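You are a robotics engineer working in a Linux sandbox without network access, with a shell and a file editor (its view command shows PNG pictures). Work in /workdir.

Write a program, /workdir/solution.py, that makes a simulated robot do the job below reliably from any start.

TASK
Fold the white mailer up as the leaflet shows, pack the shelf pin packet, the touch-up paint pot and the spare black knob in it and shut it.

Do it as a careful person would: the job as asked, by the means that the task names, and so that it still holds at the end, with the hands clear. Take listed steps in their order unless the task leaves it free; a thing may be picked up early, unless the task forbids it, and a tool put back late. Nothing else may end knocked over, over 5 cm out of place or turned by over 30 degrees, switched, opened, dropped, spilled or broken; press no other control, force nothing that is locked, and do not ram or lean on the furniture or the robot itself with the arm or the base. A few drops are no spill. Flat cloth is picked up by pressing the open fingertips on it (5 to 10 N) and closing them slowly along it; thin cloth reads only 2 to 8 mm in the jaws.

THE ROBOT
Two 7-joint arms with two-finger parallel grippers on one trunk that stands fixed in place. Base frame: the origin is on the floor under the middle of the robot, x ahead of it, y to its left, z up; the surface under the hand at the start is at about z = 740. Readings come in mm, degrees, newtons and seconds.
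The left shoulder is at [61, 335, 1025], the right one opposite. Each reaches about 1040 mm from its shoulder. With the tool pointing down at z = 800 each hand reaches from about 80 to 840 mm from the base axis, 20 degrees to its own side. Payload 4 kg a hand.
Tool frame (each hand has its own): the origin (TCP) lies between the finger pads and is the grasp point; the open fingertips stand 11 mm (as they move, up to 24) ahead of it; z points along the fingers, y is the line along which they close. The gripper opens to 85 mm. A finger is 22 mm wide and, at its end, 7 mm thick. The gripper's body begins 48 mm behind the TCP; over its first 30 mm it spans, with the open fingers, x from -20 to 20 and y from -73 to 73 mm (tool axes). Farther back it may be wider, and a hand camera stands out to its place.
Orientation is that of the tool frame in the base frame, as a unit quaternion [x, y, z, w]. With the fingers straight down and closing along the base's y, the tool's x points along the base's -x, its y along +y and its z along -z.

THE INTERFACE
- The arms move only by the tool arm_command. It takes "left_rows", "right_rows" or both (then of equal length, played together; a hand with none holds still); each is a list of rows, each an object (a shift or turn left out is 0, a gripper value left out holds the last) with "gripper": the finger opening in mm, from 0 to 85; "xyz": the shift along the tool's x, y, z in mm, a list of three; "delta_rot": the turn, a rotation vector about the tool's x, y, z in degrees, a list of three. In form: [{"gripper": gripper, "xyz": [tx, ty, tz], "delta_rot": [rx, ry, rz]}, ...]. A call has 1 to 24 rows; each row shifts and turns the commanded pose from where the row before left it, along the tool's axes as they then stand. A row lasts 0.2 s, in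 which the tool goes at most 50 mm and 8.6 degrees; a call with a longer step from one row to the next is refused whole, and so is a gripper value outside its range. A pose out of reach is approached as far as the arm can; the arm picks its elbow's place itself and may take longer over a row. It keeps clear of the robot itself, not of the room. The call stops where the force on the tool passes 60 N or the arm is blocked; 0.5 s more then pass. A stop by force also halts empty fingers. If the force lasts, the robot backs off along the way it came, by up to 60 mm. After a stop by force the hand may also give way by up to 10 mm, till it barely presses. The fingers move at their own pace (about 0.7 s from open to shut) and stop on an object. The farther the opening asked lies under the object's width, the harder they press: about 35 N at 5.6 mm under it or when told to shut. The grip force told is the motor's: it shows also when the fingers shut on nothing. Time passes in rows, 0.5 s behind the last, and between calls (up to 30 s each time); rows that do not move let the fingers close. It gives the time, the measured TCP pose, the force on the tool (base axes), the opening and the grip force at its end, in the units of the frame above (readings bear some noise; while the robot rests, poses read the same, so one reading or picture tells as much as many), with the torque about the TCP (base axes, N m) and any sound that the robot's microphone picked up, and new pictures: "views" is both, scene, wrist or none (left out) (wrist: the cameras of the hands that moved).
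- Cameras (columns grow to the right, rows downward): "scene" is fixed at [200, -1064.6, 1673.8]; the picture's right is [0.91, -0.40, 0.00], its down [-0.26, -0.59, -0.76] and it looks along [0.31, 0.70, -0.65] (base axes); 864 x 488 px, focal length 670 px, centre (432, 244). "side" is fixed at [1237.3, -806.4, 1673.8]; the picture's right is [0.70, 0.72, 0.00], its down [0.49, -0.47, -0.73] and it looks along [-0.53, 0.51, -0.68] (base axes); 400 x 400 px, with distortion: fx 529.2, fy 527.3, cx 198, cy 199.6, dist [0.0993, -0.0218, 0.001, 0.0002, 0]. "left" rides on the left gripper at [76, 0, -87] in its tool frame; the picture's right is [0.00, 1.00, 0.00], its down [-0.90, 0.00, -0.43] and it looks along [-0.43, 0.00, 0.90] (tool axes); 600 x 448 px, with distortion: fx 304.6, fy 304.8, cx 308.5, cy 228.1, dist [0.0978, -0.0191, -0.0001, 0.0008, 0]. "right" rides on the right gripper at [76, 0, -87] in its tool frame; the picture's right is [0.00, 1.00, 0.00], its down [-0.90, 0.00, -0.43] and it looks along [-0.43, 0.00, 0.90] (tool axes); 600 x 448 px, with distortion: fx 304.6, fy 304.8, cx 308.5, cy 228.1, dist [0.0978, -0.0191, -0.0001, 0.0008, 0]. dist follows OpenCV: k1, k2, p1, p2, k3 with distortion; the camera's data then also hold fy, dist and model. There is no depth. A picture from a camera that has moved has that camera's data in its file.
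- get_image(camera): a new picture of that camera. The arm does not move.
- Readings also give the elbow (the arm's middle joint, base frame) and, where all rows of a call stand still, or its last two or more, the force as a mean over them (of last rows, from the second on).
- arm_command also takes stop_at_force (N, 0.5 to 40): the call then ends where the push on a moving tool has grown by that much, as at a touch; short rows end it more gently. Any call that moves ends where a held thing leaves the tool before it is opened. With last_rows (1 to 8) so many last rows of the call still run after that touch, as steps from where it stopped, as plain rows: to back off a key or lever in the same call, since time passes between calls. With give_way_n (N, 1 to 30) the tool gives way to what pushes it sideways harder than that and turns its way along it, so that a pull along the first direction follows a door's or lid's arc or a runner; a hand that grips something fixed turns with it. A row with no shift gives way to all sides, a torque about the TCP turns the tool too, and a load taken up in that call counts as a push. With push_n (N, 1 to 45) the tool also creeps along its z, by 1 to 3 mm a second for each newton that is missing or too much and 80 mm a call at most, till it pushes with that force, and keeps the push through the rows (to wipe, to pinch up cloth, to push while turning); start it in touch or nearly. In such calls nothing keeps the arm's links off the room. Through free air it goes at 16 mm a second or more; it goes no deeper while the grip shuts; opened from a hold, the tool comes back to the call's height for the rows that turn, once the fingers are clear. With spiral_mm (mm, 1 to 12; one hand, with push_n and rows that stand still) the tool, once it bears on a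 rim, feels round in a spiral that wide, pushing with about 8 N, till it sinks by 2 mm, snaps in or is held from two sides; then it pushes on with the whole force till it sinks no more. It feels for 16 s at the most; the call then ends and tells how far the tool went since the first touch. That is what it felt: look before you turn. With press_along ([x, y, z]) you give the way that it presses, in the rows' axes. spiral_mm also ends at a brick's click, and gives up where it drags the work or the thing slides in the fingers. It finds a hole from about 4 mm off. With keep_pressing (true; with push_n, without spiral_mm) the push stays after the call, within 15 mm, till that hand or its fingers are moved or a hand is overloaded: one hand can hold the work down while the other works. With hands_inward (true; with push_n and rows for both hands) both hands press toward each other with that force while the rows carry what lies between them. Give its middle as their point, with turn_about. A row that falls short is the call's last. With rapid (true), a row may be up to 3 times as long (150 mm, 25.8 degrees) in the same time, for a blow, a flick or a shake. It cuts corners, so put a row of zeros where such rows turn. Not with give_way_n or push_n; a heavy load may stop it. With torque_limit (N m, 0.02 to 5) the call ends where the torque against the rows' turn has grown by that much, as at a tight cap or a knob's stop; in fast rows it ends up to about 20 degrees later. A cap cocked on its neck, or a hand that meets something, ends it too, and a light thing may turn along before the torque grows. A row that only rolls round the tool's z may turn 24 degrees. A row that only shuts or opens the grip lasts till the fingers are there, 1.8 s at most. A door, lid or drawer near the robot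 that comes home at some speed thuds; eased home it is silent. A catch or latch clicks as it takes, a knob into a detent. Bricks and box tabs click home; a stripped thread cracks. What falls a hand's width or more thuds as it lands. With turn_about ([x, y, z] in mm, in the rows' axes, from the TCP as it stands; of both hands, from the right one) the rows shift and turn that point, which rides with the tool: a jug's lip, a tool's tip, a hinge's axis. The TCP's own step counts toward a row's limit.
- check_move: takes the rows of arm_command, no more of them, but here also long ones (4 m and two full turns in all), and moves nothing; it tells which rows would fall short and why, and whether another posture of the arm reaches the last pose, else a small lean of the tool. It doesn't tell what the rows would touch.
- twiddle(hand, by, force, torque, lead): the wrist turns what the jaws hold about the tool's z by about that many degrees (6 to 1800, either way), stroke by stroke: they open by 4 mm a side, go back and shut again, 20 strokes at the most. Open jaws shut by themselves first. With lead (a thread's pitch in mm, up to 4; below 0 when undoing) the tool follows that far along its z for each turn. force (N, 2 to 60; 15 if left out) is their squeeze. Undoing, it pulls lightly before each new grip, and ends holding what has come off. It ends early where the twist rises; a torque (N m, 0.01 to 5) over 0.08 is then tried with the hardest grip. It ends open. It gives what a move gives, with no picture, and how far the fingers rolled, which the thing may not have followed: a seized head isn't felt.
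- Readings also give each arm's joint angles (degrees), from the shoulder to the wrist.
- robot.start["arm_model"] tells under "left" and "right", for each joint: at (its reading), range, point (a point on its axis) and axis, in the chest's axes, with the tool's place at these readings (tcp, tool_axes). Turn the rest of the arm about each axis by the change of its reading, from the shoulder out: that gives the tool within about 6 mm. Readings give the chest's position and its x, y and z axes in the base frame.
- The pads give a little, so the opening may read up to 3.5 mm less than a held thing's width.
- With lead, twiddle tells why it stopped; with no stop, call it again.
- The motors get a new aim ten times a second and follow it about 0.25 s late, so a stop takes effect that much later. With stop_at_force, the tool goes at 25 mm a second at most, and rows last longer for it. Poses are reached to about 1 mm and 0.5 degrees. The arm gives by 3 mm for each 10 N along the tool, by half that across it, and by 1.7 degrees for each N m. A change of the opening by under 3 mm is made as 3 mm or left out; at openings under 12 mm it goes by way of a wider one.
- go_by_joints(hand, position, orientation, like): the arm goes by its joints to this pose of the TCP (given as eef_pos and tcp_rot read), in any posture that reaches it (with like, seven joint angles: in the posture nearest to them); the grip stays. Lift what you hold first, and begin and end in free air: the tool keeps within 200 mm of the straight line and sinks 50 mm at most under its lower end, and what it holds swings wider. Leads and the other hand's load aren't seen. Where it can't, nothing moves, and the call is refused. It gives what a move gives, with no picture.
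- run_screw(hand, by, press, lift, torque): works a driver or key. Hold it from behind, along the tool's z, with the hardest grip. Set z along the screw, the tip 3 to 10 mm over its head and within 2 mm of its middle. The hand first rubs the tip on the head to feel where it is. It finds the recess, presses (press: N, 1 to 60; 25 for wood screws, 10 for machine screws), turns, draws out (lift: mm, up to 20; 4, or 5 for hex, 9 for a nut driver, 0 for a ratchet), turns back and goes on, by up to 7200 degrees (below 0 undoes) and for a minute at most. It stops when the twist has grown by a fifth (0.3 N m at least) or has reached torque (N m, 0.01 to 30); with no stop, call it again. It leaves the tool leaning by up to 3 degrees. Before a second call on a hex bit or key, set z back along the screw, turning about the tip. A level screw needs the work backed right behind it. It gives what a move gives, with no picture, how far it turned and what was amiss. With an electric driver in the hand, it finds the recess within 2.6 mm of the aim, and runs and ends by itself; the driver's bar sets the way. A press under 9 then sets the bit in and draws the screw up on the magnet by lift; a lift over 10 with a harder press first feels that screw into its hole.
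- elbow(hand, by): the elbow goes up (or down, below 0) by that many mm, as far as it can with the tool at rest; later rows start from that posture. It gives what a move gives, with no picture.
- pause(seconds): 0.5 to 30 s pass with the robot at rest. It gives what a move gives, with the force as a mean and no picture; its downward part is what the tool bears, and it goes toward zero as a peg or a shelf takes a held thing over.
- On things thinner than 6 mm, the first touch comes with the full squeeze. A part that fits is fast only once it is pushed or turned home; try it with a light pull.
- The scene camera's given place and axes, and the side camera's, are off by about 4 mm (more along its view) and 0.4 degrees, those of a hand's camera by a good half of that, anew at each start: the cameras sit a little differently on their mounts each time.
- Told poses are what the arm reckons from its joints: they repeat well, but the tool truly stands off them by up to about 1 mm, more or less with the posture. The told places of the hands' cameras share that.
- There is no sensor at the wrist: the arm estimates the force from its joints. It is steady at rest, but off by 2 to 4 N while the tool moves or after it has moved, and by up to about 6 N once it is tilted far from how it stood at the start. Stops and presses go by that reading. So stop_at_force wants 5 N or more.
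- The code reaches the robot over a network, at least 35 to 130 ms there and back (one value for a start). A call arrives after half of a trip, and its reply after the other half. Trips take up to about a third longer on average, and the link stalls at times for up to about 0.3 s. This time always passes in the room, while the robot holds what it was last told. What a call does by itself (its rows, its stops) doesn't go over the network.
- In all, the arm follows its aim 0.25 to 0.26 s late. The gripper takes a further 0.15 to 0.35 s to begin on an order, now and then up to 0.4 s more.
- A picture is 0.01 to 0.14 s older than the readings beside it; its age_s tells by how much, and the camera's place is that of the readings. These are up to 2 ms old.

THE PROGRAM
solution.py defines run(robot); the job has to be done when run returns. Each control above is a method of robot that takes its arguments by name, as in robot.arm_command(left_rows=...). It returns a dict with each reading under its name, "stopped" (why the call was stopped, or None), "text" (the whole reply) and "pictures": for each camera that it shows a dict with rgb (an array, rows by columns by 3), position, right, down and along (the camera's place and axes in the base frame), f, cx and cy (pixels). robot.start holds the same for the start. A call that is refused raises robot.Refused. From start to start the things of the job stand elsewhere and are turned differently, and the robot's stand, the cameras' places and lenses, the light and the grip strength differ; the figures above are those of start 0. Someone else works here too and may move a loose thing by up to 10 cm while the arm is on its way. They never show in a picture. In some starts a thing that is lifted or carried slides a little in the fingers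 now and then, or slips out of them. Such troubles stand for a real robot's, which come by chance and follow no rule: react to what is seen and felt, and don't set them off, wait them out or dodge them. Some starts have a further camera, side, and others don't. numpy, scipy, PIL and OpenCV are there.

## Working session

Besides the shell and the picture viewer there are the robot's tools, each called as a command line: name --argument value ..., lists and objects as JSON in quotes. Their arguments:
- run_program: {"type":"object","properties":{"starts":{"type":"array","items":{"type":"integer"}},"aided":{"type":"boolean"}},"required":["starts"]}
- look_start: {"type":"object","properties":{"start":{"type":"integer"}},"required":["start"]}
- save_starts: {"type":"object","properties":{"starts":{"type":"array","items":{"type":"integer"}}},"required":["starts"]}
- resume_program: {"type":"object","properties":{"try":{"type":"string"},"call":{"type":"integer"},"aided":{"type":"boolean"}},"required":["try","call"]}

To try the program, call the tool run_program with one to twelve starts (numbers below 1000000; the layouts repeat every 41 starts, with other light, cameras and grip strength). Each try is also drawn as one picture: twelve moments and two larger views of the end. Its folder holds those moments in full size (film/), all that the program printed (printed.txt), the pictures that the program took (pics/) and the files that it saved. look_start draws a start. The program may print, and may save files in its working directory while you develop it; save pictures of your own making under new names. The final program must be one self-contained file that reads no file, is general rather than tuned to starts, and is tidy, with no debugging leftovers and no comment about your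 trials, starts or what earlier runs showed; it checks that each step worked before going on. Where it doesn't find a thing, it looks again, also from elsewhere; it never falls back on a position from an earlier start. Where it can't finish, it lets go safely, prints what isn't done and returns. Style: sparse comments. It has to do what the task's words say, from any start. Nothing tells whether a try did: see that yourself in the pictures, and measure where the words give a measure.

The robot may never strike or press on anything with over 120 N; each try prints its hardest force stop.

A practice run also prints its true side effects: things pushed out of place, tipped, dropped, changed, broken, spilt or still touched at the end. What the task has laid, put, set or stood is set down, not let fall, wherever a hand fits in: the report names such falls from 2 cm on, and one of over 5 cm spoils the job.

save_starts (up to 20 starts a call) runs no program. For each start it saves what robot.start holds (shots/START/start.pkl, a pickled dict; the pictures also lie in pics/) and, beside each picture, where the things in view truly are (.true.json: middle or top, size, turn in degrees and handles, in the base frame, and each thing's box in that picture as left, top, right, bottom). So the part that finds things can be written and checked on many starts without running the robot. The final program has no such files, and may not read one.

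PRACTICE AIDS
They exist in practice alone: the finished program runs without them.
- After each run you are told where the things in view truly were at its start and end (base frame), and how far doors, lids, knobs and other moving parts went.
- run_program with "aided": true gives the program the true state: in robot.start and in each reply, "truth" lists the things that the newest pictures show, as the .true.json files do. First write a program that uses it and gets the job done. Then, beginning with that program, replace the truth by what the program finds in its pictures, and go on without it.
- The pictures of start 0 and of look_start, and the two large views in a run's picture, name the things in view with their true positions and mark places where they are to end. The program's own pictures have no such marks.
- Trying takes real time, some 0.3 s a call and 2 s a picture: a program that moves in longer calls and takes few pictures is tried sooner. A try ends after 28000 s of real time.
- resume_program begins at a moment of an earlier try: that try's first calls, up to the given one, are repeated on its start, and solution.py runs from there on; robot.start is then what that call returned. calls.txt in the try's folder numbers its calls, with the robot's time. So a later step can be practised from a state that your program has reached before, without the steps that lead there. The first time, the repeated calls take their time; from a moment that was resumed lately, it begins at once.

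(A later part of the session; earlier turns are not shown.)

```bash
cd /workdir && cp solution.py tmp/solution_141.py; rm -rf tmp/src_141; cp -r src tmp/src_141; sed -n '/def wall_hold\|def astride\|def pinch/,/def wing/p' src/h_fold.py | head -230; ls runs/141_start1058/pics/*.png | xargs -n1 basename | tr '\n' ' '
```

```text
    def pinch(self, hand, spot):
        self.go(hand, spot.moved(0, grip=0))
        if not 0.8 < self.arms.width(hand) < 7:
            raise Failed('the card is not between the fingers')

    def take_front_wall(self, hand):
        outward, self.lean = self.box.axes @ vec(0, -7, 0), 15
        self.travel({hand: self.wall_grip(hand, self.box, back=130, grip=46).moved(outward)})
        self.go(hand, self.wall_grip(hand, self.box, back=40).moved(outward))
        self.go(hand, self.wall_grip(hand, self.box).moved(outward), step=10)
        self.pinch(hand, self.wall_grip(hand, self.box))
        self.held = self.box

    def slide(self, hand, yaw, wishes):
        frames = self.router().way(self.box, yaw, wishes, [self.wrist(hand, self.wall_grip(hand, self.box))])
        way = [self.wall_grip(hand, frame).moved(1.5 * UP) for frame in frames]
        self.box = self.held = frames[-1]
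        self.go(hand, *way, self.wall_grip(hand, self.held), step=20, swing=5, carrying=True)

    def lean_away(self, hand):
        """Takes the wall anew, out of the other hand's way. Turning the mailer at this lean would flip the wrist."""
        self.go(hand, self.wall_grip(hand, self.held, grip=22))
        self.lean = 35
        self.go(hand, self.wall_grip(hand, self.held))
        self.pinch(hand, self.wall_grip(hand, self.held))

    def let_go(self, hand):
        self.go(hand, self.wall_grip(hand, self.held, grip=24))
        self.go(hand, *[self.wall_grip(hand, self.held, back) for back in (50, 150)], step=20)

    def flap_spot(self, hinge, angle, clear=0):
        """Fingertip on the outer face of an ear or wing folded by angle about its upright hinge."""
        side, end = np.sign(hinge[:2])
        along = vec(side * cosd(angle), -end * sind(angle), 0)
        normal = vec(side * sind(angle), end * cosd(angle), 0)
        bearing = 90 - 90 * side + side * end * np.interp(angle, [30, 150], [20, -20])
        att = aim(bearing, bearing, 42)
        R = matrix(att)
        reach = 11 * abs(R[:, 0] @ normal) + 9.5 * abs(R[:, 1] @ normal)
        return self.box.spot(hinge + 34 * along + (1.5 + reach + clear) * normal, att, grip=SHUT)

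    def fold_flap(self, hand, name, hinge, most):
        outward = self.box.axes @ vec(SIDE[hand], 0, 0)
        start = self.flap_spot(hinge, -25, 25)
        self.travel({hand: start.moved(50 * outward + 100 * UP)})
        self.go(hand, start.moved(20 * outward))
        sweep = [self.flap_spot(hinge, a) for a in np.linspace(-10, most, 14)]
        self.go(hand, self.flap_spot(hinge, -25, 12), *sweep, step=10)
        self.folds[name] = 95
        self.arms.wait(7)
        self.go(hand, *[self.flap_spot(hinge, a) for a in np.linspace(145, 70, 6)], step=12)
        self.go(hand, self.arms.shifted(hand, 80 * outward + 60 * UP))

    def set_lid(self, hand):
        """Leaning back, the lid lifts its ear into the side wall's way; leaning forward, it puts its wing there."""
        side = SIDE[hand]

        def at(back=0, bend=0, grip=None):
            att = turned(aim(90 - 90 * side, 90 - 90 * side, 45), (UP, side * bend), (EX, -6))
            return self.box.spot([side * (100 + back), 65 + 23 * sind(bend), 122 + back], att, TIP, grip)

        self.travel({hand: at(100, grip=80)})
        self.go(hand, at(40))
        self.go(hand, at(), step=12)
        self.pinch(hand, at())
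        self.go(hand, at(bend=16), at(bend=16), swing=4)
        self.go(hand, at(bend=10, grip=30))
        self.go(hand, at(45, 10), at(100), step=15)

    def square_ears(self, hand):
        """An ear that stands out, even a little, pins the side wall down."""
        def at(outward, z):
            bearing = 90 - 90 * SIDE[hand]
            return self.box.spot([SIDE[hand] * outward, 0, z], aim(bearing, bearing, 45), grip=26)

        self.travel({hand: at(200, 100)})
        self.go(hand, at(135, 22))
        self.go(hand, at(84, 22), at(120, 22), step=10)
        self.go(hand, at(210, 100))

    def roll_in(self, hand):
        """Raises the side wall and rolls its inner half over the ears."""
        side, holder = SIDE[hand], OTHER[hand]

        def at(outward, z, lean, grip=SHUT):
            point = vec(0, side * (grip / 2 + 3.75), fingertip(grip))
            return self.box.spot([side * outward, 0, z], aim(270, 90 - 90 * side, lean), point, grip)

        def rising(a, grip):
            return at(88.3 + 106 * cosd(a) + 6 * sind(a), 1.5 + 106 * sind(a) - 6 * cosd(a), 45, grip)

        def rolling(a):
            lean = np.interp(a, [20, 110], [45, 5])
            return at(85 - 45 * sind(a) + 6 * cosd(a), 60 + 45 * cosd(a) + 3 * sind(a), lean, 52)

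        self.set_lid(hand)
        if self.folds['inner', side] < 30:
            self.square_ears(hand)
            self.travel({hand: at(245, 110, 45)})
            self.go(holder, *[self.wall_grip(holder, self.held, roll=r) for r in range(2, 13, 2)], carrying=True)
            self.go(hand, at(240, 22, 45))
            self.go(hand, at(192, 22, 45), step=10)
            # Card that has slid in the fingers meets the table early.
            self.ease(holder, self.wall_grip(holder, self.held), swing=2, force=12)
            self.ease(hand, *[rising(a, SHUT) for a in range(20, 61, 8)], *[rising(60, 52)] * 3,
                      *[rising(a, 52) for a in range(68, 101, 8)], *[rolling(a) for a in range(30, 61, 10)])
        else:
            self.travel({hand: at(170, 130, 45, 52)})
            self.ease(hand, at(160, 77, 45, 52), at(62, 80, 42, 52))
        self.ease(hand, *[rolling(a) for a in range(70, 121, 10)])

    def astride(self, side, outward, z, grip=None):
        return self.box.spot([side * outward, 0, z], aim(270), grip=grip)

    def lock_wall(self, hand):
        """Squeezes the doubled wall till its tabs click into their slots, and presses its top flat."""
        side = SIDE[hand]
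        at = partial(self.astride, side)
        self.arms.clicks = self.tabs[side]
        self.ease(hand, at(71, 29, 44), at(74.5, 20, 37), step=3, swing=2)
        for _ in range(4):
            self.ease(hand, at(76.5, 13, 33), step=2)
            # The tabs ride up over the base, so the fingers rise with them as they close.
            self.go(hand, at(80, 15, 26), at(83, 18, 18), step=1)
            self.go(hand, at(84, 18), at(84, 18, 0))
            if self.arms.width(hand) < 7:
                raise Failed('the wall is not doubled')
            if self.arms.width(hand) < 12:
                # The inner finger keeps the tabs over their slots and strokes them down.
                self.go(hand, at(89.5, 18), at(89.5, 18, 13), at(89.5, 8), at(85, 8), step=1)
            if self.arms.clicks:
                break
        self.go(hand, at(85, 12), at(85, 12, 26 if self.arms.clicks else 46))
        self.ease(hand, at(85, 80), force=14)
        # Turned across the wall, the fingertips cannot miss its inner half or get astride it.
        for y in (-26, -12, -34):
            over = self.box.spot([side * 82, y, 80], aim(270 + 38 * side), grip=SHUT)
            self.go(hand, over.moved(5 * UP), over, over)
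            free = self.arms.force(hand)[2]
            self.go(hand, over.moved(-26 * UP), step=3)
            if self.arms.force(hand)[2] > free + 4:
                self.arms.press(hand, 24)
            self.tabs[side] = self.arms.clicks
            if self.tabs[side] >= 2:
                return

    def check_hold(self, hand, ears):
        """The hold fixes the mailer's place but for a shift along the wall, and a look gives that."""
        views = [self.glance(hand, SIDE[hand] * 150, 0)]
        if not self.read_mailer(views, [[ear] for ear in ears], least=0.5):
            views += [self.glance(hand, SIDE[hand] * 190, y, at=(SIDE[hand] * 130, 0)) for y in (-80, 80)]
            if not self.read_mailer(views, [[ear] for ear in ears], least=0.4):
                raise Failed('the mailer was lost from view')
        x, y, _ = self.held.into(self.box.origin)
        if abs(x) > 20 or abs(y) > 14 or abs(wrap(self.box.yaw - self.held.yaw)) > 8:
            raise Failed('the mailer slipped')
        self.box = Frame(*self.held.out([x, 0, 0]), self.held.yaw)

    def ready_side(self, hand, *zones):
        """The other hand takes the front wall and slides this side into the open; this one sees to its ears."""
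        side, holder, near = SIDE[hand], OTHER[hand], self.table.near
        zones += ((patch(side * 85, side * 165, -130, 130), 2, 0), (patch(side * 100, side * 320, -190, 60), 0.15, 0),
                  (patch(side * -40, side * -85, -95, -50), 2, 0))
        starts = [self.flap_spot(vec(side * 85, y, 18), -25, 25) for y in (-58, 58)]
        wrists = [self.wrist(hand, spot.moved(self.box.axes @ vec(side * 50, 0, z))) for spot in starts for z in (0, 100)]
        self.travel({hand: self.aside(hand)})
        self.take_front_wall(holder)
        self.slide(holder, 90, ((max(near + 90, 480), max(near + 110, 505), 550), (-330, -180, -20), zones, wrists))
        self.lean_away(holder)
        ears = EARS[hand] if self.folds['inner', side] < 30 else []
        for tries in range(4):
            self.check_hold(hand, ears)
            flat = [ear for ear in ears if self.folds[ear] < 50]
            if not flat:
                return
            if tries == 3:
                raise Failed('an ear would not stay in')
            for ear in flat:
                self.fold_flap(hand, ear, vec(side * 85, ear[2] * 58, 18), 165 if ear[2] > 0 else 160)

    def ears(self, hand):
        self.ready_side(hand)
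        self.let_go(OTHER[hand])

    def side_wall(self, hand):
        side = SIDE[hand]
        self.ready_side(hand, (patch(side * 200, side * 265, -30, 30), 3, 0))
        if self.folds['inner', side] < 90:
            self.roll_in(hand)
        else:
            self.travel({hand: self.astride(side, 71, 100, 44)})
        self.folds.update(dict.fromkeys(EARS[hand] + ['front', 'back'] + [(part, side) for part in SIDE_WALL], 90))
        self.lock_wall(hand)
        self.let_go(OTHER[hand])

    def lid_grip(self, hand, back=0, grip=None):
        """Hand astride the upright lid and its tuck flap, leaning to its own side."""
        side = SIDE[hand]
        return self.box.spot([side * (40 + back * sind(35)), 57.5, 163 + back * cosd(35)],
                             aim(90 + 90 * side, 90 - 90 * side, 35), TIP, grip)

    def wing(self, hand):
000_left.png 000_right.png 000_scene.png 000_side.png 008_right.png 012_right.png 017_left.png 021_left.png 025_left.png 029_left.png 036_right.png 041_right.png 045_left.png 049_left.png 063_left.png 068_right.png 081_right.png 095_right.png 126_right.png 129_right.png 168_left.png 183_right.png 205_right.png 214_right.png 227_left.png 246_left.png 255_left.png 269_right.png 313_right.png 326_left.png 341_left.png 346_left.png 349_left.png 361_left.png 377_left.png 381_left.png 384_left.png 397_left.png 413_left.png 417_left.png 420_left.png 432_left.png 448_left.png 452_left.png 455_left.png 468_left.png 483_left.png 487_left.png 490_left.png 
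```

```bash
cd /workdir && P=runs/141_start1058/pics; ./M -c 3 -s 0.85 $P/269_right.png $P/313_right.png $P/326_left.png $P/341_left.png $P/361_left.png $P/377_left.png; sed -n 275,305p runs/141_start1058/calls.txt | tr '\n' ';'
```

```text
6 (1530, 760)
275 725.5 s arm_command;276 726.7 s arm_command;277 727.9 s arm_command;278 729.3 s arm_command;279 732.2 s arm_command;280 733.2 s pause;281 733.3 s get_image;282 738.7 s arm_command;283 739.9 s arm_command;284 741.6 s arm_command;285 743.2 s arm_command;286 744.5 s arm_command;287 746.2 s arm_command;288 747.5 s arm_command;289 749.3 s arm_command;290 751.6 s arm_command;291 755.7 s go_by_joints;292 760.8 s go_by_joints;293 763.2 s arm_command;294 767.3 s arm_command;295 768.4 s pause;296 768.5 s get_image;297 771.1 s go_by_joints;298 774.0 s arm_command;299 775.1 s pause;300 775.2 s get_image;301 778.7 s arm_command;302 779.8 s pause;303 779.9 s get_image;304 783.3 s arm_command;305 787.7 s arm_command;
```

View /workdir/tmp/m.png

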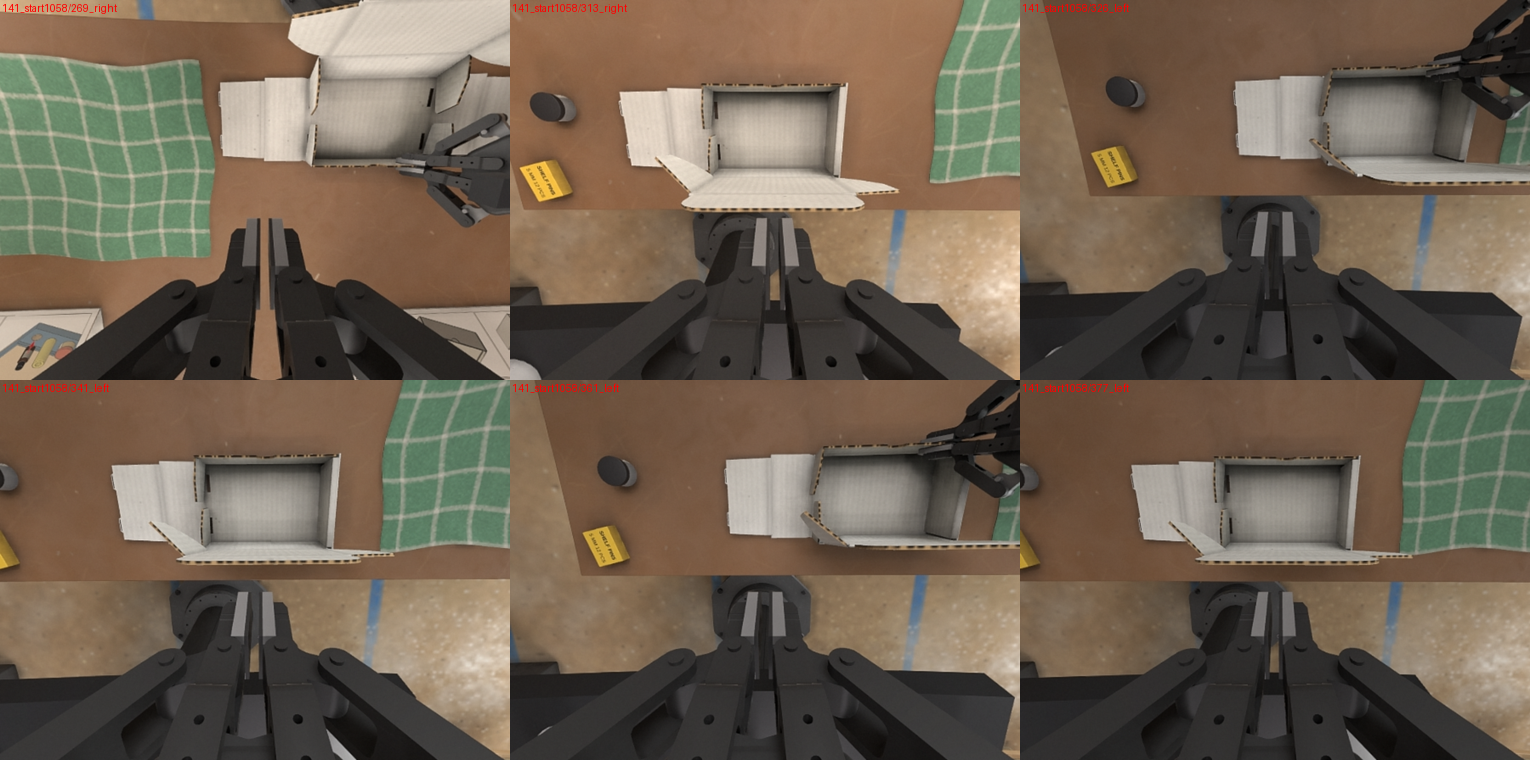

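```bash
cd /workdir && P=runs/141_start1058/pics; ./M -c 4 -s 0.64 $P/126_right.png $P/168_left.png $P/183_right.png $P/205_right.png $P/214_right.png $P/227_left.png $P/246_left.png $P/255_left.png; ls runs/141_start1058/film; awk '$4=="get_image"{printf "%s@%s ", $1,$2}' runs/141_start1058/calls.txt
```

```text
8 (1536, 572)
00_0s.png
01_49s.png
02_86s.png
03_130s.png
04_166s.png
05_246s.png
06_314s.png
07_448s.png
08_561s.png
09_771s.png
10_905s.png
11_1053s.png
6@21.1 9@26.7 13@35.6 16@41.2 19@50.0 22@54.0 28@65.5 32@73.5 35@86.9 38@94.6 49@114.6 53@124.3 63@153.2 74@181.2 100@254.6 103@257.7 136@365.3 150@396.4 169@464.1 177@484.8 189@507.4 206@562.2 215@583.6 228@608.6 269@711.9 281@733.3 296@768.5 300@775.2 303@779.9 315@803.2 330@838.4 334@844.9 337@849.6 349@871.7 364@906.1 368@912.0 371@916.6 383@939.4 398@972.5 402@978.3 405@982.3 417@1005.3 432@1038.7 436@1044.5 439@1049.1 
```

View /workdir/tmp/m.png

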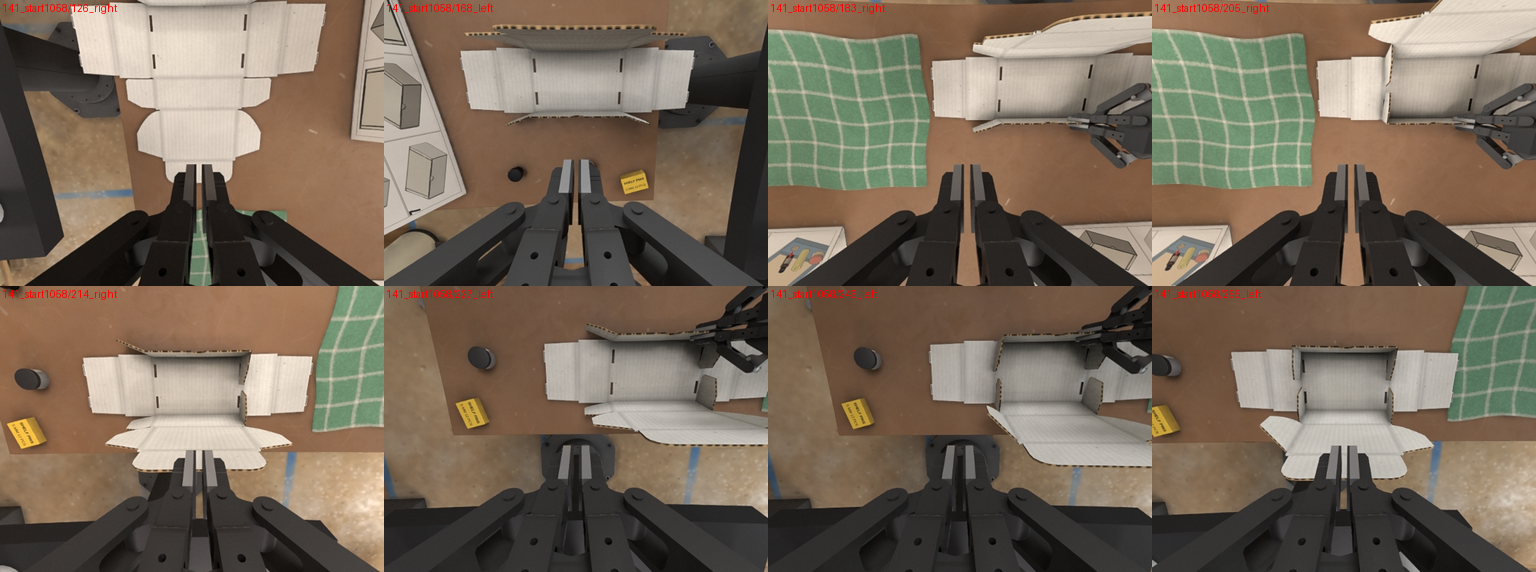

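```bash
cd /workdir; ls; wc -l src/*.py solution.py; cat src/h_fold.py
```

```text
B
D
L
LL
M
P
R
S
__pycache__
dev.py
ed.py
fake.py
g.py
geo.py
kin.py
lib.py
maps.py
mont.py
pics
pv.py
rect.py
runs
shots
solution.py
src
start0
tab.py
tab2.py
tmp
   113 src/a_geom.py
   152 src/b_arms.py
   106 src/c_view.py
   207 src/d_mailer.py
   157 src/e_things.py
    72 src/f_route.py
   142 src/g_bench.py
   379 src/h_fold.py
   176 src/i_pack.py
    62 src/j_shut.py
    90 src/k_job.py
    17 src/l_run.py
  1673 solution.py
  3346 total


class Fold(Bench):
    """The folds, in the mailer's frame: X to its right, Y toward the lid."""
    held, lean = None, 0

    def router(self):
        return Router(self.table, self.things, self.folds)

    def wrist(self, hand, spot):
        return hand, self.box.into(spot.place_of(WRIST))

    def flat_wishes(self, *zones):
        near = self.table.near
        return (near + 165, near + 180, 625), (-260, -130, 40), zones

    def stroke(self, router, frames, ends):
        """Fingertip spots that drag the mailer by two of its points through as many of the frames as they can."""
        start, table, pivot = self.box, self.table, (ends[0] + ends[1]) / 2
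        # A panel that is pressed while it lies on the cloth takes the cloth along.
        stroke, margin = [], 130 if table.at(table.cloth, np.vstack(self.mailer())).min() < 0 else 12
        for frame in [start] + frames:
            # The card slips under the fingers, so they go farther than it has to.
            middle = start.out(pivot) + (frame.out(pivot) - start.out(pivot)) / 0.8
            tips = middle + (ends - pivot) @ turn(UP, start.yaw + (frame.yaw - start.yaw) / 0.68).T
            if (abs(wrap(bearing_of(tips[0] - tips[1]) - 90)) > 52
                    or np.linalg.norm(tips - start.out(ends), axis=1).max() > 150):
                break
            # Leaning back adds reach, but close to the robot it would straighten the wrist.
            atts = [aim(90 * SIDE[hand], np.interp(tip[0], [560, 700], [85, 120]) * SIDE[hand], 24)
                    for hand, tip in zip(HANDS, tips)]
            spots = {hand: Spot(tip + UP * sole(att), att, grip=SHUT) for hand, tip, att in zip(HANDS, tips, atts)}
            if (min(table.at(table.inside, tips)) < 18 or min(table.at(table.cloth, tips)) < margin
                    or min(table.at(table.standing, tips)) < 70 or max(table.at(router.solid, tips)) > 0
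                    or not all(280 < np.linalg.norm(stretch(hand, spot)) < REACH for hand, spot in spots.items())):
                break
            stroke.append(spots)
        return stroke

    def drag(self, router, frames):
        """Two fingertips drag the flat mailer. They press near panel corners, where it turns most easily."""
        points = [vec(*p, 3) for p in whole((72, -88), (76, -46), (76, 46), (62, 112), (60, 205),
                                            (104, -76), (104, 76), (135, 0))]
        pairs = [np.array([p, q]) for p in points for q in points if 155 < np.linalg.norm(p - q) < 300]
        pairs.sort(key=lambda ends: np.linalg.norm(ends.mean(0) - 50 * EY) - 0.5 * np.linalg.norm(ends[0] - ends[1]))
        stroke = max((self.stroke(router, frames, ends) for ends in pairs), key=len)
        if len(stroke) < 2:
            raise Failed('there is no room to drag the mailer')
        self.travel({hand: stroke[0][hand].moved(15 * UP) for hand in HANDS})
        self.arms.move({hand: [stroke[0][hand].moved(-5 * UP)] for hand in HANDS}, step=6)
        self.arms.move({hand: [spots[hand].moved(-5 * UP) for spots in stroke[:1] * 4 + stroke] for hand in HANDS},
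                       step=12, push_n=14, press_along=[sind(24), 0, cosd(24)])
        self.box = frames[(len(stroke) - 2) * 3 // 4]
        self.arms.back_off(*HANDS)

    def lay_out(self):
        """Drags the flat mailer till its lid points to the right and its front edge is free."""
        wishes = self.flat_wishes((patch(-8, 68, -158, -100), 3, 0.3), (patch(-20, 60, 265, 322), 3, 0.03))
        for strokes in range(14):
            router = self.router()
            if abs(wrap(self.box.yaw - 180)) < 7 and router.gain(self.box, 180, wishes) < 40 + 10 * strokes:
                return
            self.drag(router, router.way(self.box, 180, wishes))
            self.inspect('right', y=70)
        raise Failed('the flat mailer could not be turned')

    def touch(self, x, y, z, att, grip=SHUT):
        """The lowest corner of the fingertips at this height."""
        return self.box.spot([x, y, z + sole(att)], att, grip=grip)

    def bear(self, hand, force):
        """Lowers a fingertip from just over the card till it presses about this hard."""
        free = self.arms.force(hand)[2]
        for most in (9, 5, 4, 4, 3, 3):
            missing = force - (self.arms.force(hand)[2] - free)
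            if missing < 4:
                return
            self.go(hand, self.arms.shifted(hand, -UP * min(0.3 * missing + 1, most)), step=3)

    def hold_down(self, hand, x, y, att, grip=SHUT, force=25):
        self.go(hand, self.touch(x, y, 70, att, grip), self.touch(x, y, 25, att, grip))
        self.go(hand, self.touch(x, y, 6, att, grip), step=5)
        self.bear(hand, force)

    def scoop(self, hand, x, edge):
        """One finger lifts the edge by friction, the other steps under it. The camera faces the lid."""
        S, out = self.box.spot, np.sign(edge)
        first, second = vec(-11 * out, 23.75, 22.5), vec(-11 * out, -23.75, 22.5)

        def att(yaw, roll, lean):
            return turned(aim(90 - out * yaw), (EY, -roll), (EX, -out * lean))

        def at(outward, z, dx=23.75):
            return [x + dx, edge + out * outward, z]

        level = att(5, 0, 0)
        self.go(hand, S(at(10, 80), level, first, 40), S(at(10, 12), level, first))
        self.go(hand, S(at(10, -1.5), level, first), S(at(-6, -1.5), level, first), S(at(-7, 15), level, first),
                S(at(-8, 32), level, first), S(at(-8, 32), att(5, 12, 0), first), S(at(-7, 32), att(5, 12, 45), first),
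                S(at(-5, 32), att(-8, 12, 45), first), S(at(-14, 18, -23.75), att(-8, 0, 45), second),
                S(at(-14, 18, -23.75), att(0, 0, 45), second), step=4, swing=5)
        self.go(hand, *[S(at(inward, z, 0), att(0, 0, lean), vec(-11 * out, 0, 24), SHUT)
                        for inward, z, lean in ((-14, 18, 45), (-29, 31, 55))], step=4, swing=2)

    def wall_spot(self, out, x, angle, radius, lean):
        """The fingertip's upper edge on the outer face of the front (-1) or back (1) wall."""
        return self.box.spot([x, out * (56.5 + radius * cosd(angle) + 1.5 * sind(angle)),
                              1.5 + radius * sind(angle) - 1.5 * cosd(angle)],
                             aim(90, 90 * out, lean), vec(-11 * out, 0, 24))

    def push_wall(self, hand, out, x, angles, radius, leans, step=10):
        way = np.broadcast(angles, radius, np.interp(angles, [90, 140], leans))
        self.go(hand, *[self.wall_spot(out, x, *stage) for stage in way], step=step)

    def front_wall(self):
        """Creases are bent well past upright and held there, as the card springs back."""
        if self.folds['front'] < 30:
            self.lay_out()
        S = self.box.spot
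        self.travel({'left': S([30, -135, 150], aim(90), grip=40), 'right': S([30, 170, 150], aim(90), grip=SHUT)})
        self.hold_down('right', 30, 170, aim(90))
        self.scoop('left', 30, -114.8)
        # The card would slip off the finger if let go, so the holder slides to the base in touch with it.
        self.go('right', self.touch(30, 170, 1, aim(90)), step=3)
        self.go('right', *[self.touch(30, y, z, aim(90, 90, 35)) for y, z in ((100, 1.5), (55, 3), (3, 7))], step=8)
        self.bear('right', 22)
        self.box = Frame(*self.box.out([0, -4, 0]), self.box.yaw)
        self.push_wall('left', -1, 30, np.linspace(45, 151, 15), 47, (50, 30))
        self.folds.update({'front': 88, ('ear', 1, -1): -16, ('ear', -1, -1): -16})
        self.arms.wait(9)
        self.push_wall('left', -1, 30, np.linspace(142, 55, 9), 47, (45, 30), step=15)
        self.arms.move({h: [self.arms.shifted(h, UP * 15), self.arms.shifted(h, UP * 110)] for h in HANDS}, step=15)

    def back_wall(self):
        """The lid serves as a lever at first; the last of the crease needs a push close to it."""
        flat, wishes = self.folds['back'] < 30, self.flat_wishes((patch(-20, 60, 265, 322), 3, 1))
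        if flat and self.router().gain(self.box, 180, wishes) > 60:
            self.take_front_wall('left')
            self.slide('left', 180, wishes)
            self.let_go('left')
            self.inspect('right', y=70)
        S, leaning = self.box.spot, aim(0, 0, 32)
        self.travel({'left': S([200, -22, 110], leaning, grip=52),
                     'right': S([20, 290, 120], aim(90), grip=40) if flat else self.wall_spot(1, 58, 25, 260, 52)})
        # Two fingertips on the flat side wall keep the mailer from turning, clear of the lid's way.
        self.hold_down('left', 139, -22, leaning, 52, 36)
        if flat:
            self.scoop('right', 20, 278)
            self.push_wall('right', 1, 20, np.r_[12:101:5, 95:67:-7], 188, (48, 48), step=7)
        self.folds.update({'back': 87, ('ear', 1, 1): -14, ('ear', -1, 1): -14})
        free = self.arms.force('right')[2]
        self.push_wall('right', 1, 58, np.linspace(68 if flat else 25, 134, 13), 80, (52, 32), step=5)
        for angle in range(138, 167, 4):
            if angle < 150 or self.arms.force('right')[2] < free + 13:
                self.push_wall('right', 1, 58, [angle], 80, (52, 32), step=2)
        self.arms.wait(20)
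        self.push_wall('right', 1, 58, np.linspace(150, 60, 10), 80, (52, 32), step=20)
        self.go('right', self.wall_spot(1, 58, 40, 170, 40))
        self.lift('left', 120)

    def wall_grip(self, hand, box, back=0, roll=0, grip=None):
        """Hand astride the front wall, leaning to its own side; roll raises the other side of the mailer."""
        side = SIDE[hand]
        rolled, pivot = turn(EY, side * roll), vec(side * 150, 0, 0)
        att = turned(aim(90 + 90 * side, 90 - 90 * side, self.lean), (EY, side * roll))
        at = vec(side * (42 + back * sind(self.lean)), -56.5, 32.5 + back * cosd(self.lean))
        return box.spot(pivot + rolled @ (at - pivot), att, TIP, grip)

    def pinch(self, hand, spot):
        self.go(hand, spot.moved(0, grip=0))
        if not 0.8 < self.arms.width(hand) < 7:
            raise Failed('the card is not between the fingers')

    def take_front_wall(self, hand):
        outward, self.lean = self.box.axes @ vec(0, -7, 0), 15
        self.travel({hand: self.wall_grip(hand, self.box, back=130, grip=46).moved(outward)})
        self.go(hand, self.wall_grip(hand, self.box, back=40).moved(outward))
        self.go(hand, self.wall_grip(hand, self.box).moved(outward), step=10)
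        self.pinch(hand, self.wall_grip(hand, self.box))
        self.held = self.box

    def slide(self, hand, yaw, wishes):
        frames = self.router().way(self.box, yaw, wishes, [self.wrist(hand, self.wall_grip(hand, self.box))])
        way = [self.wall_grip(hand, frame).moved(1.5 * UP) for frame in frames]
        self.box = self.held = frames[-1]
        self.go(hand, *way, self.wall_grip(hand, self.held), step=20, swing=5, carrying=True)

    def lean_away(self, hand):
        """Takes the wall anew, out of the other hand's way. Turning the mailer at this lean would flip the wrist."""
        self.go(hand, self.wall_grip(hand, self.held, grip=22))
        self.lean = 35
        self.go(hand, self.wall_grip(hand, self.held))
        self.pinch(hand, self.wall_grip(hand, self.held))

    def let_go(self, hand):
        self.go(hand, self.wall_grip(hand, self.held, grip=24))
        self.go(hand, *[self.wall_grip(hand, self.held, back) for back in (50, 150)], step=20)

    def flap_spot(self, hinge, angle, clear=0):
        """Fingertip on the outer face of an ear or wing folded by angle about its upright hinge."""
        side, end = np.sign(hinge[:2])
        along = vec(side * cosd(angle), -end * sind(angle), 0)
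        normal = vec(side * sind(angle), end * cosd(angle), 0)
        bearing = 90 - 90 * side + side * end * np.interp(angle, [30, 150], [20, -20])
        att = aim(bearing, bearing, 42)
        R = matrix(att)
        reach = 11 * abs(R[:, 0] @ normal) + 9.5 * abs(R[:, 1] @ normal)
        return self.box.spot(hinge + 34 * along + (1.5 + reach + clear) * normal, att, grip=SHUT)

    def fold_flap(self, hand, name, hinge, most):
        outward = self.box.axes @ vec(SIDE[hand], 0, 0)
        start = self.flap_spot(hinge, -25, 25)
        self.travel({hand: start.moved(50 * outward + 100 * UP)})
        self.go(hand, start.moved(20 * outward))
        sweep = [self.flap_spot(hinge, a) for a in np.linspace(-10, most, 14)]
        self.go(hand, self.flap_spot(hinge, -25, 12), *sweep, step=10)
        self.folds[name] = 95
        self.arms.wait(7)
        self.go(hand, *[self.flap_spot(hinge, a) for a in np.linspace(145, 70, 6)], step=12)
        self.go(hand, self.arms.shifted(hand, 80 * outward + 60 * UP))

    def set_lid(self, hand):
        """Leaning back, the lid lifts its ear into the side wall's way; leaning forward, it puts its wing there."""
        side = SIDE[hand]

        def at(back=0, bend=0, grip=None):
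            att = turned(aim(90 - 90 * side, 90 - 90 * side, 45), (UP, side * bend), (EX, -6))
            return self.box.spot([side * (100 + back), 65 + 23 * sind(bend), 122 + back], att, TIP, grip)

        self.travel({hand: at(100, grip=80)})
        self.go(hand, at(40))
        self.go(hand, at(), step=12)
        self.pinch(hand, at())
        self.go(hand, at(bend=16), at(bend=16), swing=4)
        self.go(hand, at(bend=10, grip=30))
        self.go(hand, at(45, 10), at(100), step=15)

    def square_ears(self, hand):
        """An ear that stands out, even a little, pins the side wall down."""
        def at(outward, z):
            bearing = 90 - 90 * SIDE[hand]
            return self.box.spot([SIDE[hand] * outward, 0, z], aim(bearing, bearing, 45), grip=26)

        self.travel({hand: at(200, 100)})
        self.go(hand, at(135, 22))
        self.go(hand, at(84, 22), at(120, 22), step=10)
        self.go(hand, at(210, 100))

    def roll_in(self, hand):
        """Raises the side wall and rolls its inner half over the ears."""
        side, holder = SIDE[hand], OTHER[hand]

        def at(outward, z, lean, grip=SHUT):
            point = vec(0, side * (grip / 2 + 3.75), fingertip(grip))
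            return self.box.spot([side * outward, 0, z], aim(270, 90 - 90 * side, lean), point, grip)

        def rising(a, grip):
            return at(88.3 + 106 * cosd(a) + 6 * sind(a), 1.5 + 106 * sind(a) - 6 * cosd(a), 45, grip)

        def rolling(a):
            lean = np.interp(a, [20, 110], [45, 5])
            return at(85 - 45 * sind(a) + 6 * cosd(a), 60 + 45 * cosd(a) + 3 * sind(a), lean, 52)

        self.set_lid(hand)
        if self.folds['inner', side] < 30:
            self.square_ears(hand)
            self.travel({hand: at(245, 110, 45)})
            self.go(holder, *[self.wall_grip(holder, self.held, roll=r) for r in range(2, 13, 2)], carrying=True)
            self.go(hand, at(240, 22, 45))
            self.go(hand, at(192, 22, 45), step=10)
            # Card that has slid in the fingers meets the table early.
            self.ease(holder, self.wall_grip(holder, self.held), swing=2, force=12)
            self.ease(hand, *[rising(a, SHUT) for a in range(20, 61, 8)], *[rising(60, 52)] * 3,
                      *[rising(a, 52) for a in range(68, 101, 8)], *[rolling(a) for a in range(30, 61, 10)])
        else:
            self.travel({hand: at(170, 130, 45, 52)})
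            self.ease(hand, at(160, 77, 45, 52), at(62, 80, 42, 52))
        self.ease(hand, *[rolling(a) for a in range(70, 121, 10)])

    def astride(self, side, outward, z, grip=None):
        return self.box.spot([side * outward, 0, z], aim(270), grip=grip)

    def lock_wall(self, hand):
        """Squeezes the doubled wall till its tabs click into their slots, and presses its top flat."""
        side = SIDE[hand]
        at = partial(self.astride, side)
        self.arms.clicks = self.tabs[side]
        self.ease(hand, at(71, 29, 44), at(74.5, 20, 37), step=3, swing=2)
        for _ in range(4):
            self.ease(hand, at(76.5, 13, 33), step=2)
            # The tabs ride up over the base, so the fingers rise with them as they close.
            self.go(hand, at(80, 15, 26), at(83, 18, 18), step=1)
            self.go(hand, at(84, 18), at(84, 18, 0))
            if self.arms.width(hand) < 7:
                raise Failed('the wall is not doubled')
            if self.arms.width(hand) < 12:
                # The inner finger keeps the tabs over their slots and strokes them down.
                self.go(hand, at(89.5, 18), at(89.5, 18, 13), at(89.5, 8), at(85, 8), step=1)
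            if self.arms.clicks:
                break
        self.go(hand, at(85, 12), at(85, 12, 26 if self.arms.clicks else 46))
        self.ease(hand, at(85, 80), force=14)
        # Turned across the wall, the fingertips cannot miss its inner half or get astride it.
        for y in (-26, -12, -34):
            over = self.box.spot([side * 82, y, 80], aim(270 + 38 * side), grip=SHUT)
            self.go(hand, over.moved(5 * UP), over, over)
            free = self.arms.force(hand)[2]
            self.go(hand, over.moved(-26 * UP), step=3)
            if self.arms.force(hand)[2] > free + 4:
                self.arms.press(hand, 24)
            self.tabs[side] = self.arms.clicks
            if self.tabs[side] >= 2:
                return

    def check_hold(self, hand, ears):
        """The hold fixes the mailer's place but for a shift along the wall, and a look gives that."""
        views = [self.glance(hand, SIDE[hand] * 150, 0)]
        if not self.read_mailer(views, [[ear] for ear in ears], least=0.5):
            views += [self.glance(hand, SIDE[hand] * 190, y, at=(SIDE[hand] * 130, 0)) for y in (-80, 80)]
            if not self.read_mailer(views, [[ear] for ear in ears], least=0.4):
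                raise Failed('the mailer was lost from view')
        x, y, _ = self.held.into(self.box.origin)
        if abs(x) > 20 or abs(y) > 14 or abs(wrap(self.box.yaw - self.held.yaw)) > 8:
            raise Failed('the mailer slipped')
        self.box = Frame(*self.held.out([x, 0, 0]), self.held.yaw)

    def ready_side(self, hand, *zones):
        """The other hand takes the front wall and slides this side into the open; this one sees to its ears."""
        side, holder, near = SIDE[hand], OTHER[hand], self.table.near
        zones += ((patch(side * 85, side * 165, -130, 130), 2, 0), (patch(side * 100, side * 320, -190, 60), 0.15, 0),
                  (patch(side * -40, side * -85, -95, -50), 2, 0))
        starts = [self.flap_spot(vec(side * 85, y, 18), -25, 25) for y in (-58, 58)]
        wrists = [self.wrist(hand, spot.moved(self.box.axes @ vec(side * 50, 0, z))) for spot in starts for z in (0, 100)]
        self.travel({hand: self.aside(hand)})
        self.take_front_wall(holder)
        self.slide(holder, 90, ((max(near + 90, 480), max(near + 110, 505), 550), (-330, -180, -20), zones, wrists))
        self.lean_away(holder)
        ears = EARS[hand] if self.folds['inner', side] < 30 else []
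        for tries in range(4):
            self.check_hold(hand, ears)
            flat = [ear for ear in ears if self.folds[ear] < 50]
            if not flat:
                return
            if tries == 3:
                raise Failed('an ear would not stay in')
            for ear in flat:
                self.fold_flap(hand, ear, vec(side * 85, ear[2] * 58, 18), 165 if ear[2] > 0 else 160)

    def ears(self, hand):
        self.ready_side(hand)
        self.let_go(OTHER[hand])

    def side_wall(self, hand):
        side = SIDE[hand]
        self.ready_side(hand, (patch(side * 200, side * 265, -30, 30), 3, 0))
        if self.folds['inner', side] < 90:
            self.roll_in(hand)
        else:
            self.travel({hand: self.astride(side, 71, 100, 44)})
        self.folds.update(dict.fromkeys(EARS[hand] + ['front', 'back'] + [(part, side) for part in SIDE_WALL], 90))
        self.lock_wall(hand)
        self.let_go(OTHER[hand])

    def lid_grip(self, hand, back=0, grip=None):
        """Hand astride the upright lid and its tuck flap, leaning to its own side."""
        side = SIDE[hand]
        return self.box.spot([side * (40 + back * sind(35)), 57.5, 163 + back * cosd(35)],
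                             aim(90 + 90 * side, 90 - 90 * side, 35), TIP, grip)

    def wing(self, hand):
        holder, name = OTHER[hand], ('wing', SIDE[hand])
        self.travel({hand: self.aside(hand)})
        self.travel({holder: self.lid_grip(holder, 130, 50)})
        self.go(holder, self.lid_grip(holder, 90))
        self.go(holder, self.lid_grip(holder), step=15)
        self.pinch(holder, self.lid_grip(holder))
        self.fold_flap(hand, name, vec(SIDE[hand] * 77, 57.5, 128), 165)
        self.go(holder, self.lid_grip(holder, grip=30))
        self.go(holder, self.lid_grip(holder, 90), self.lid_grip(holder, 150), step=20)
```

```bash
cd /workdir; cat L; cat D; cat B; ./L 141; ls runs | tail -15
```

```text
#!/bin/sh
# last wrist picture of each try of a run
cd /workdir; f=""; for d in runs/$1_*; do f="$f $(ls $d/pics/*_right.png | sort | tail -1)"; done
./M -c 4 -s 1.0 -b 120,40,500,330 $f
#!/bin/sh
cd /workdir; printf '%s\n' "import sys; sys.path.insert(0,'/workdir'); import dev" "def run(robot):" "    ${1:-dev.AIDED=1; dev.watch(); dev.drive(robot)}" > solution.py
#!/bin/sh
# build the final solution
cd /workdir; cat src/[a-z]_*.py > solution.py; python tmp/lint.py; wc -l solution.py
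12 (1520, 870)
139_start1037
139_start1040
140_start1043
141_start1037
141_start1048
141_start1049
141_start1050
141_start1051
141_start1052
141_start1053
141_start1054
141_start1055
141_start1056
141_start1057
141_start1058
```

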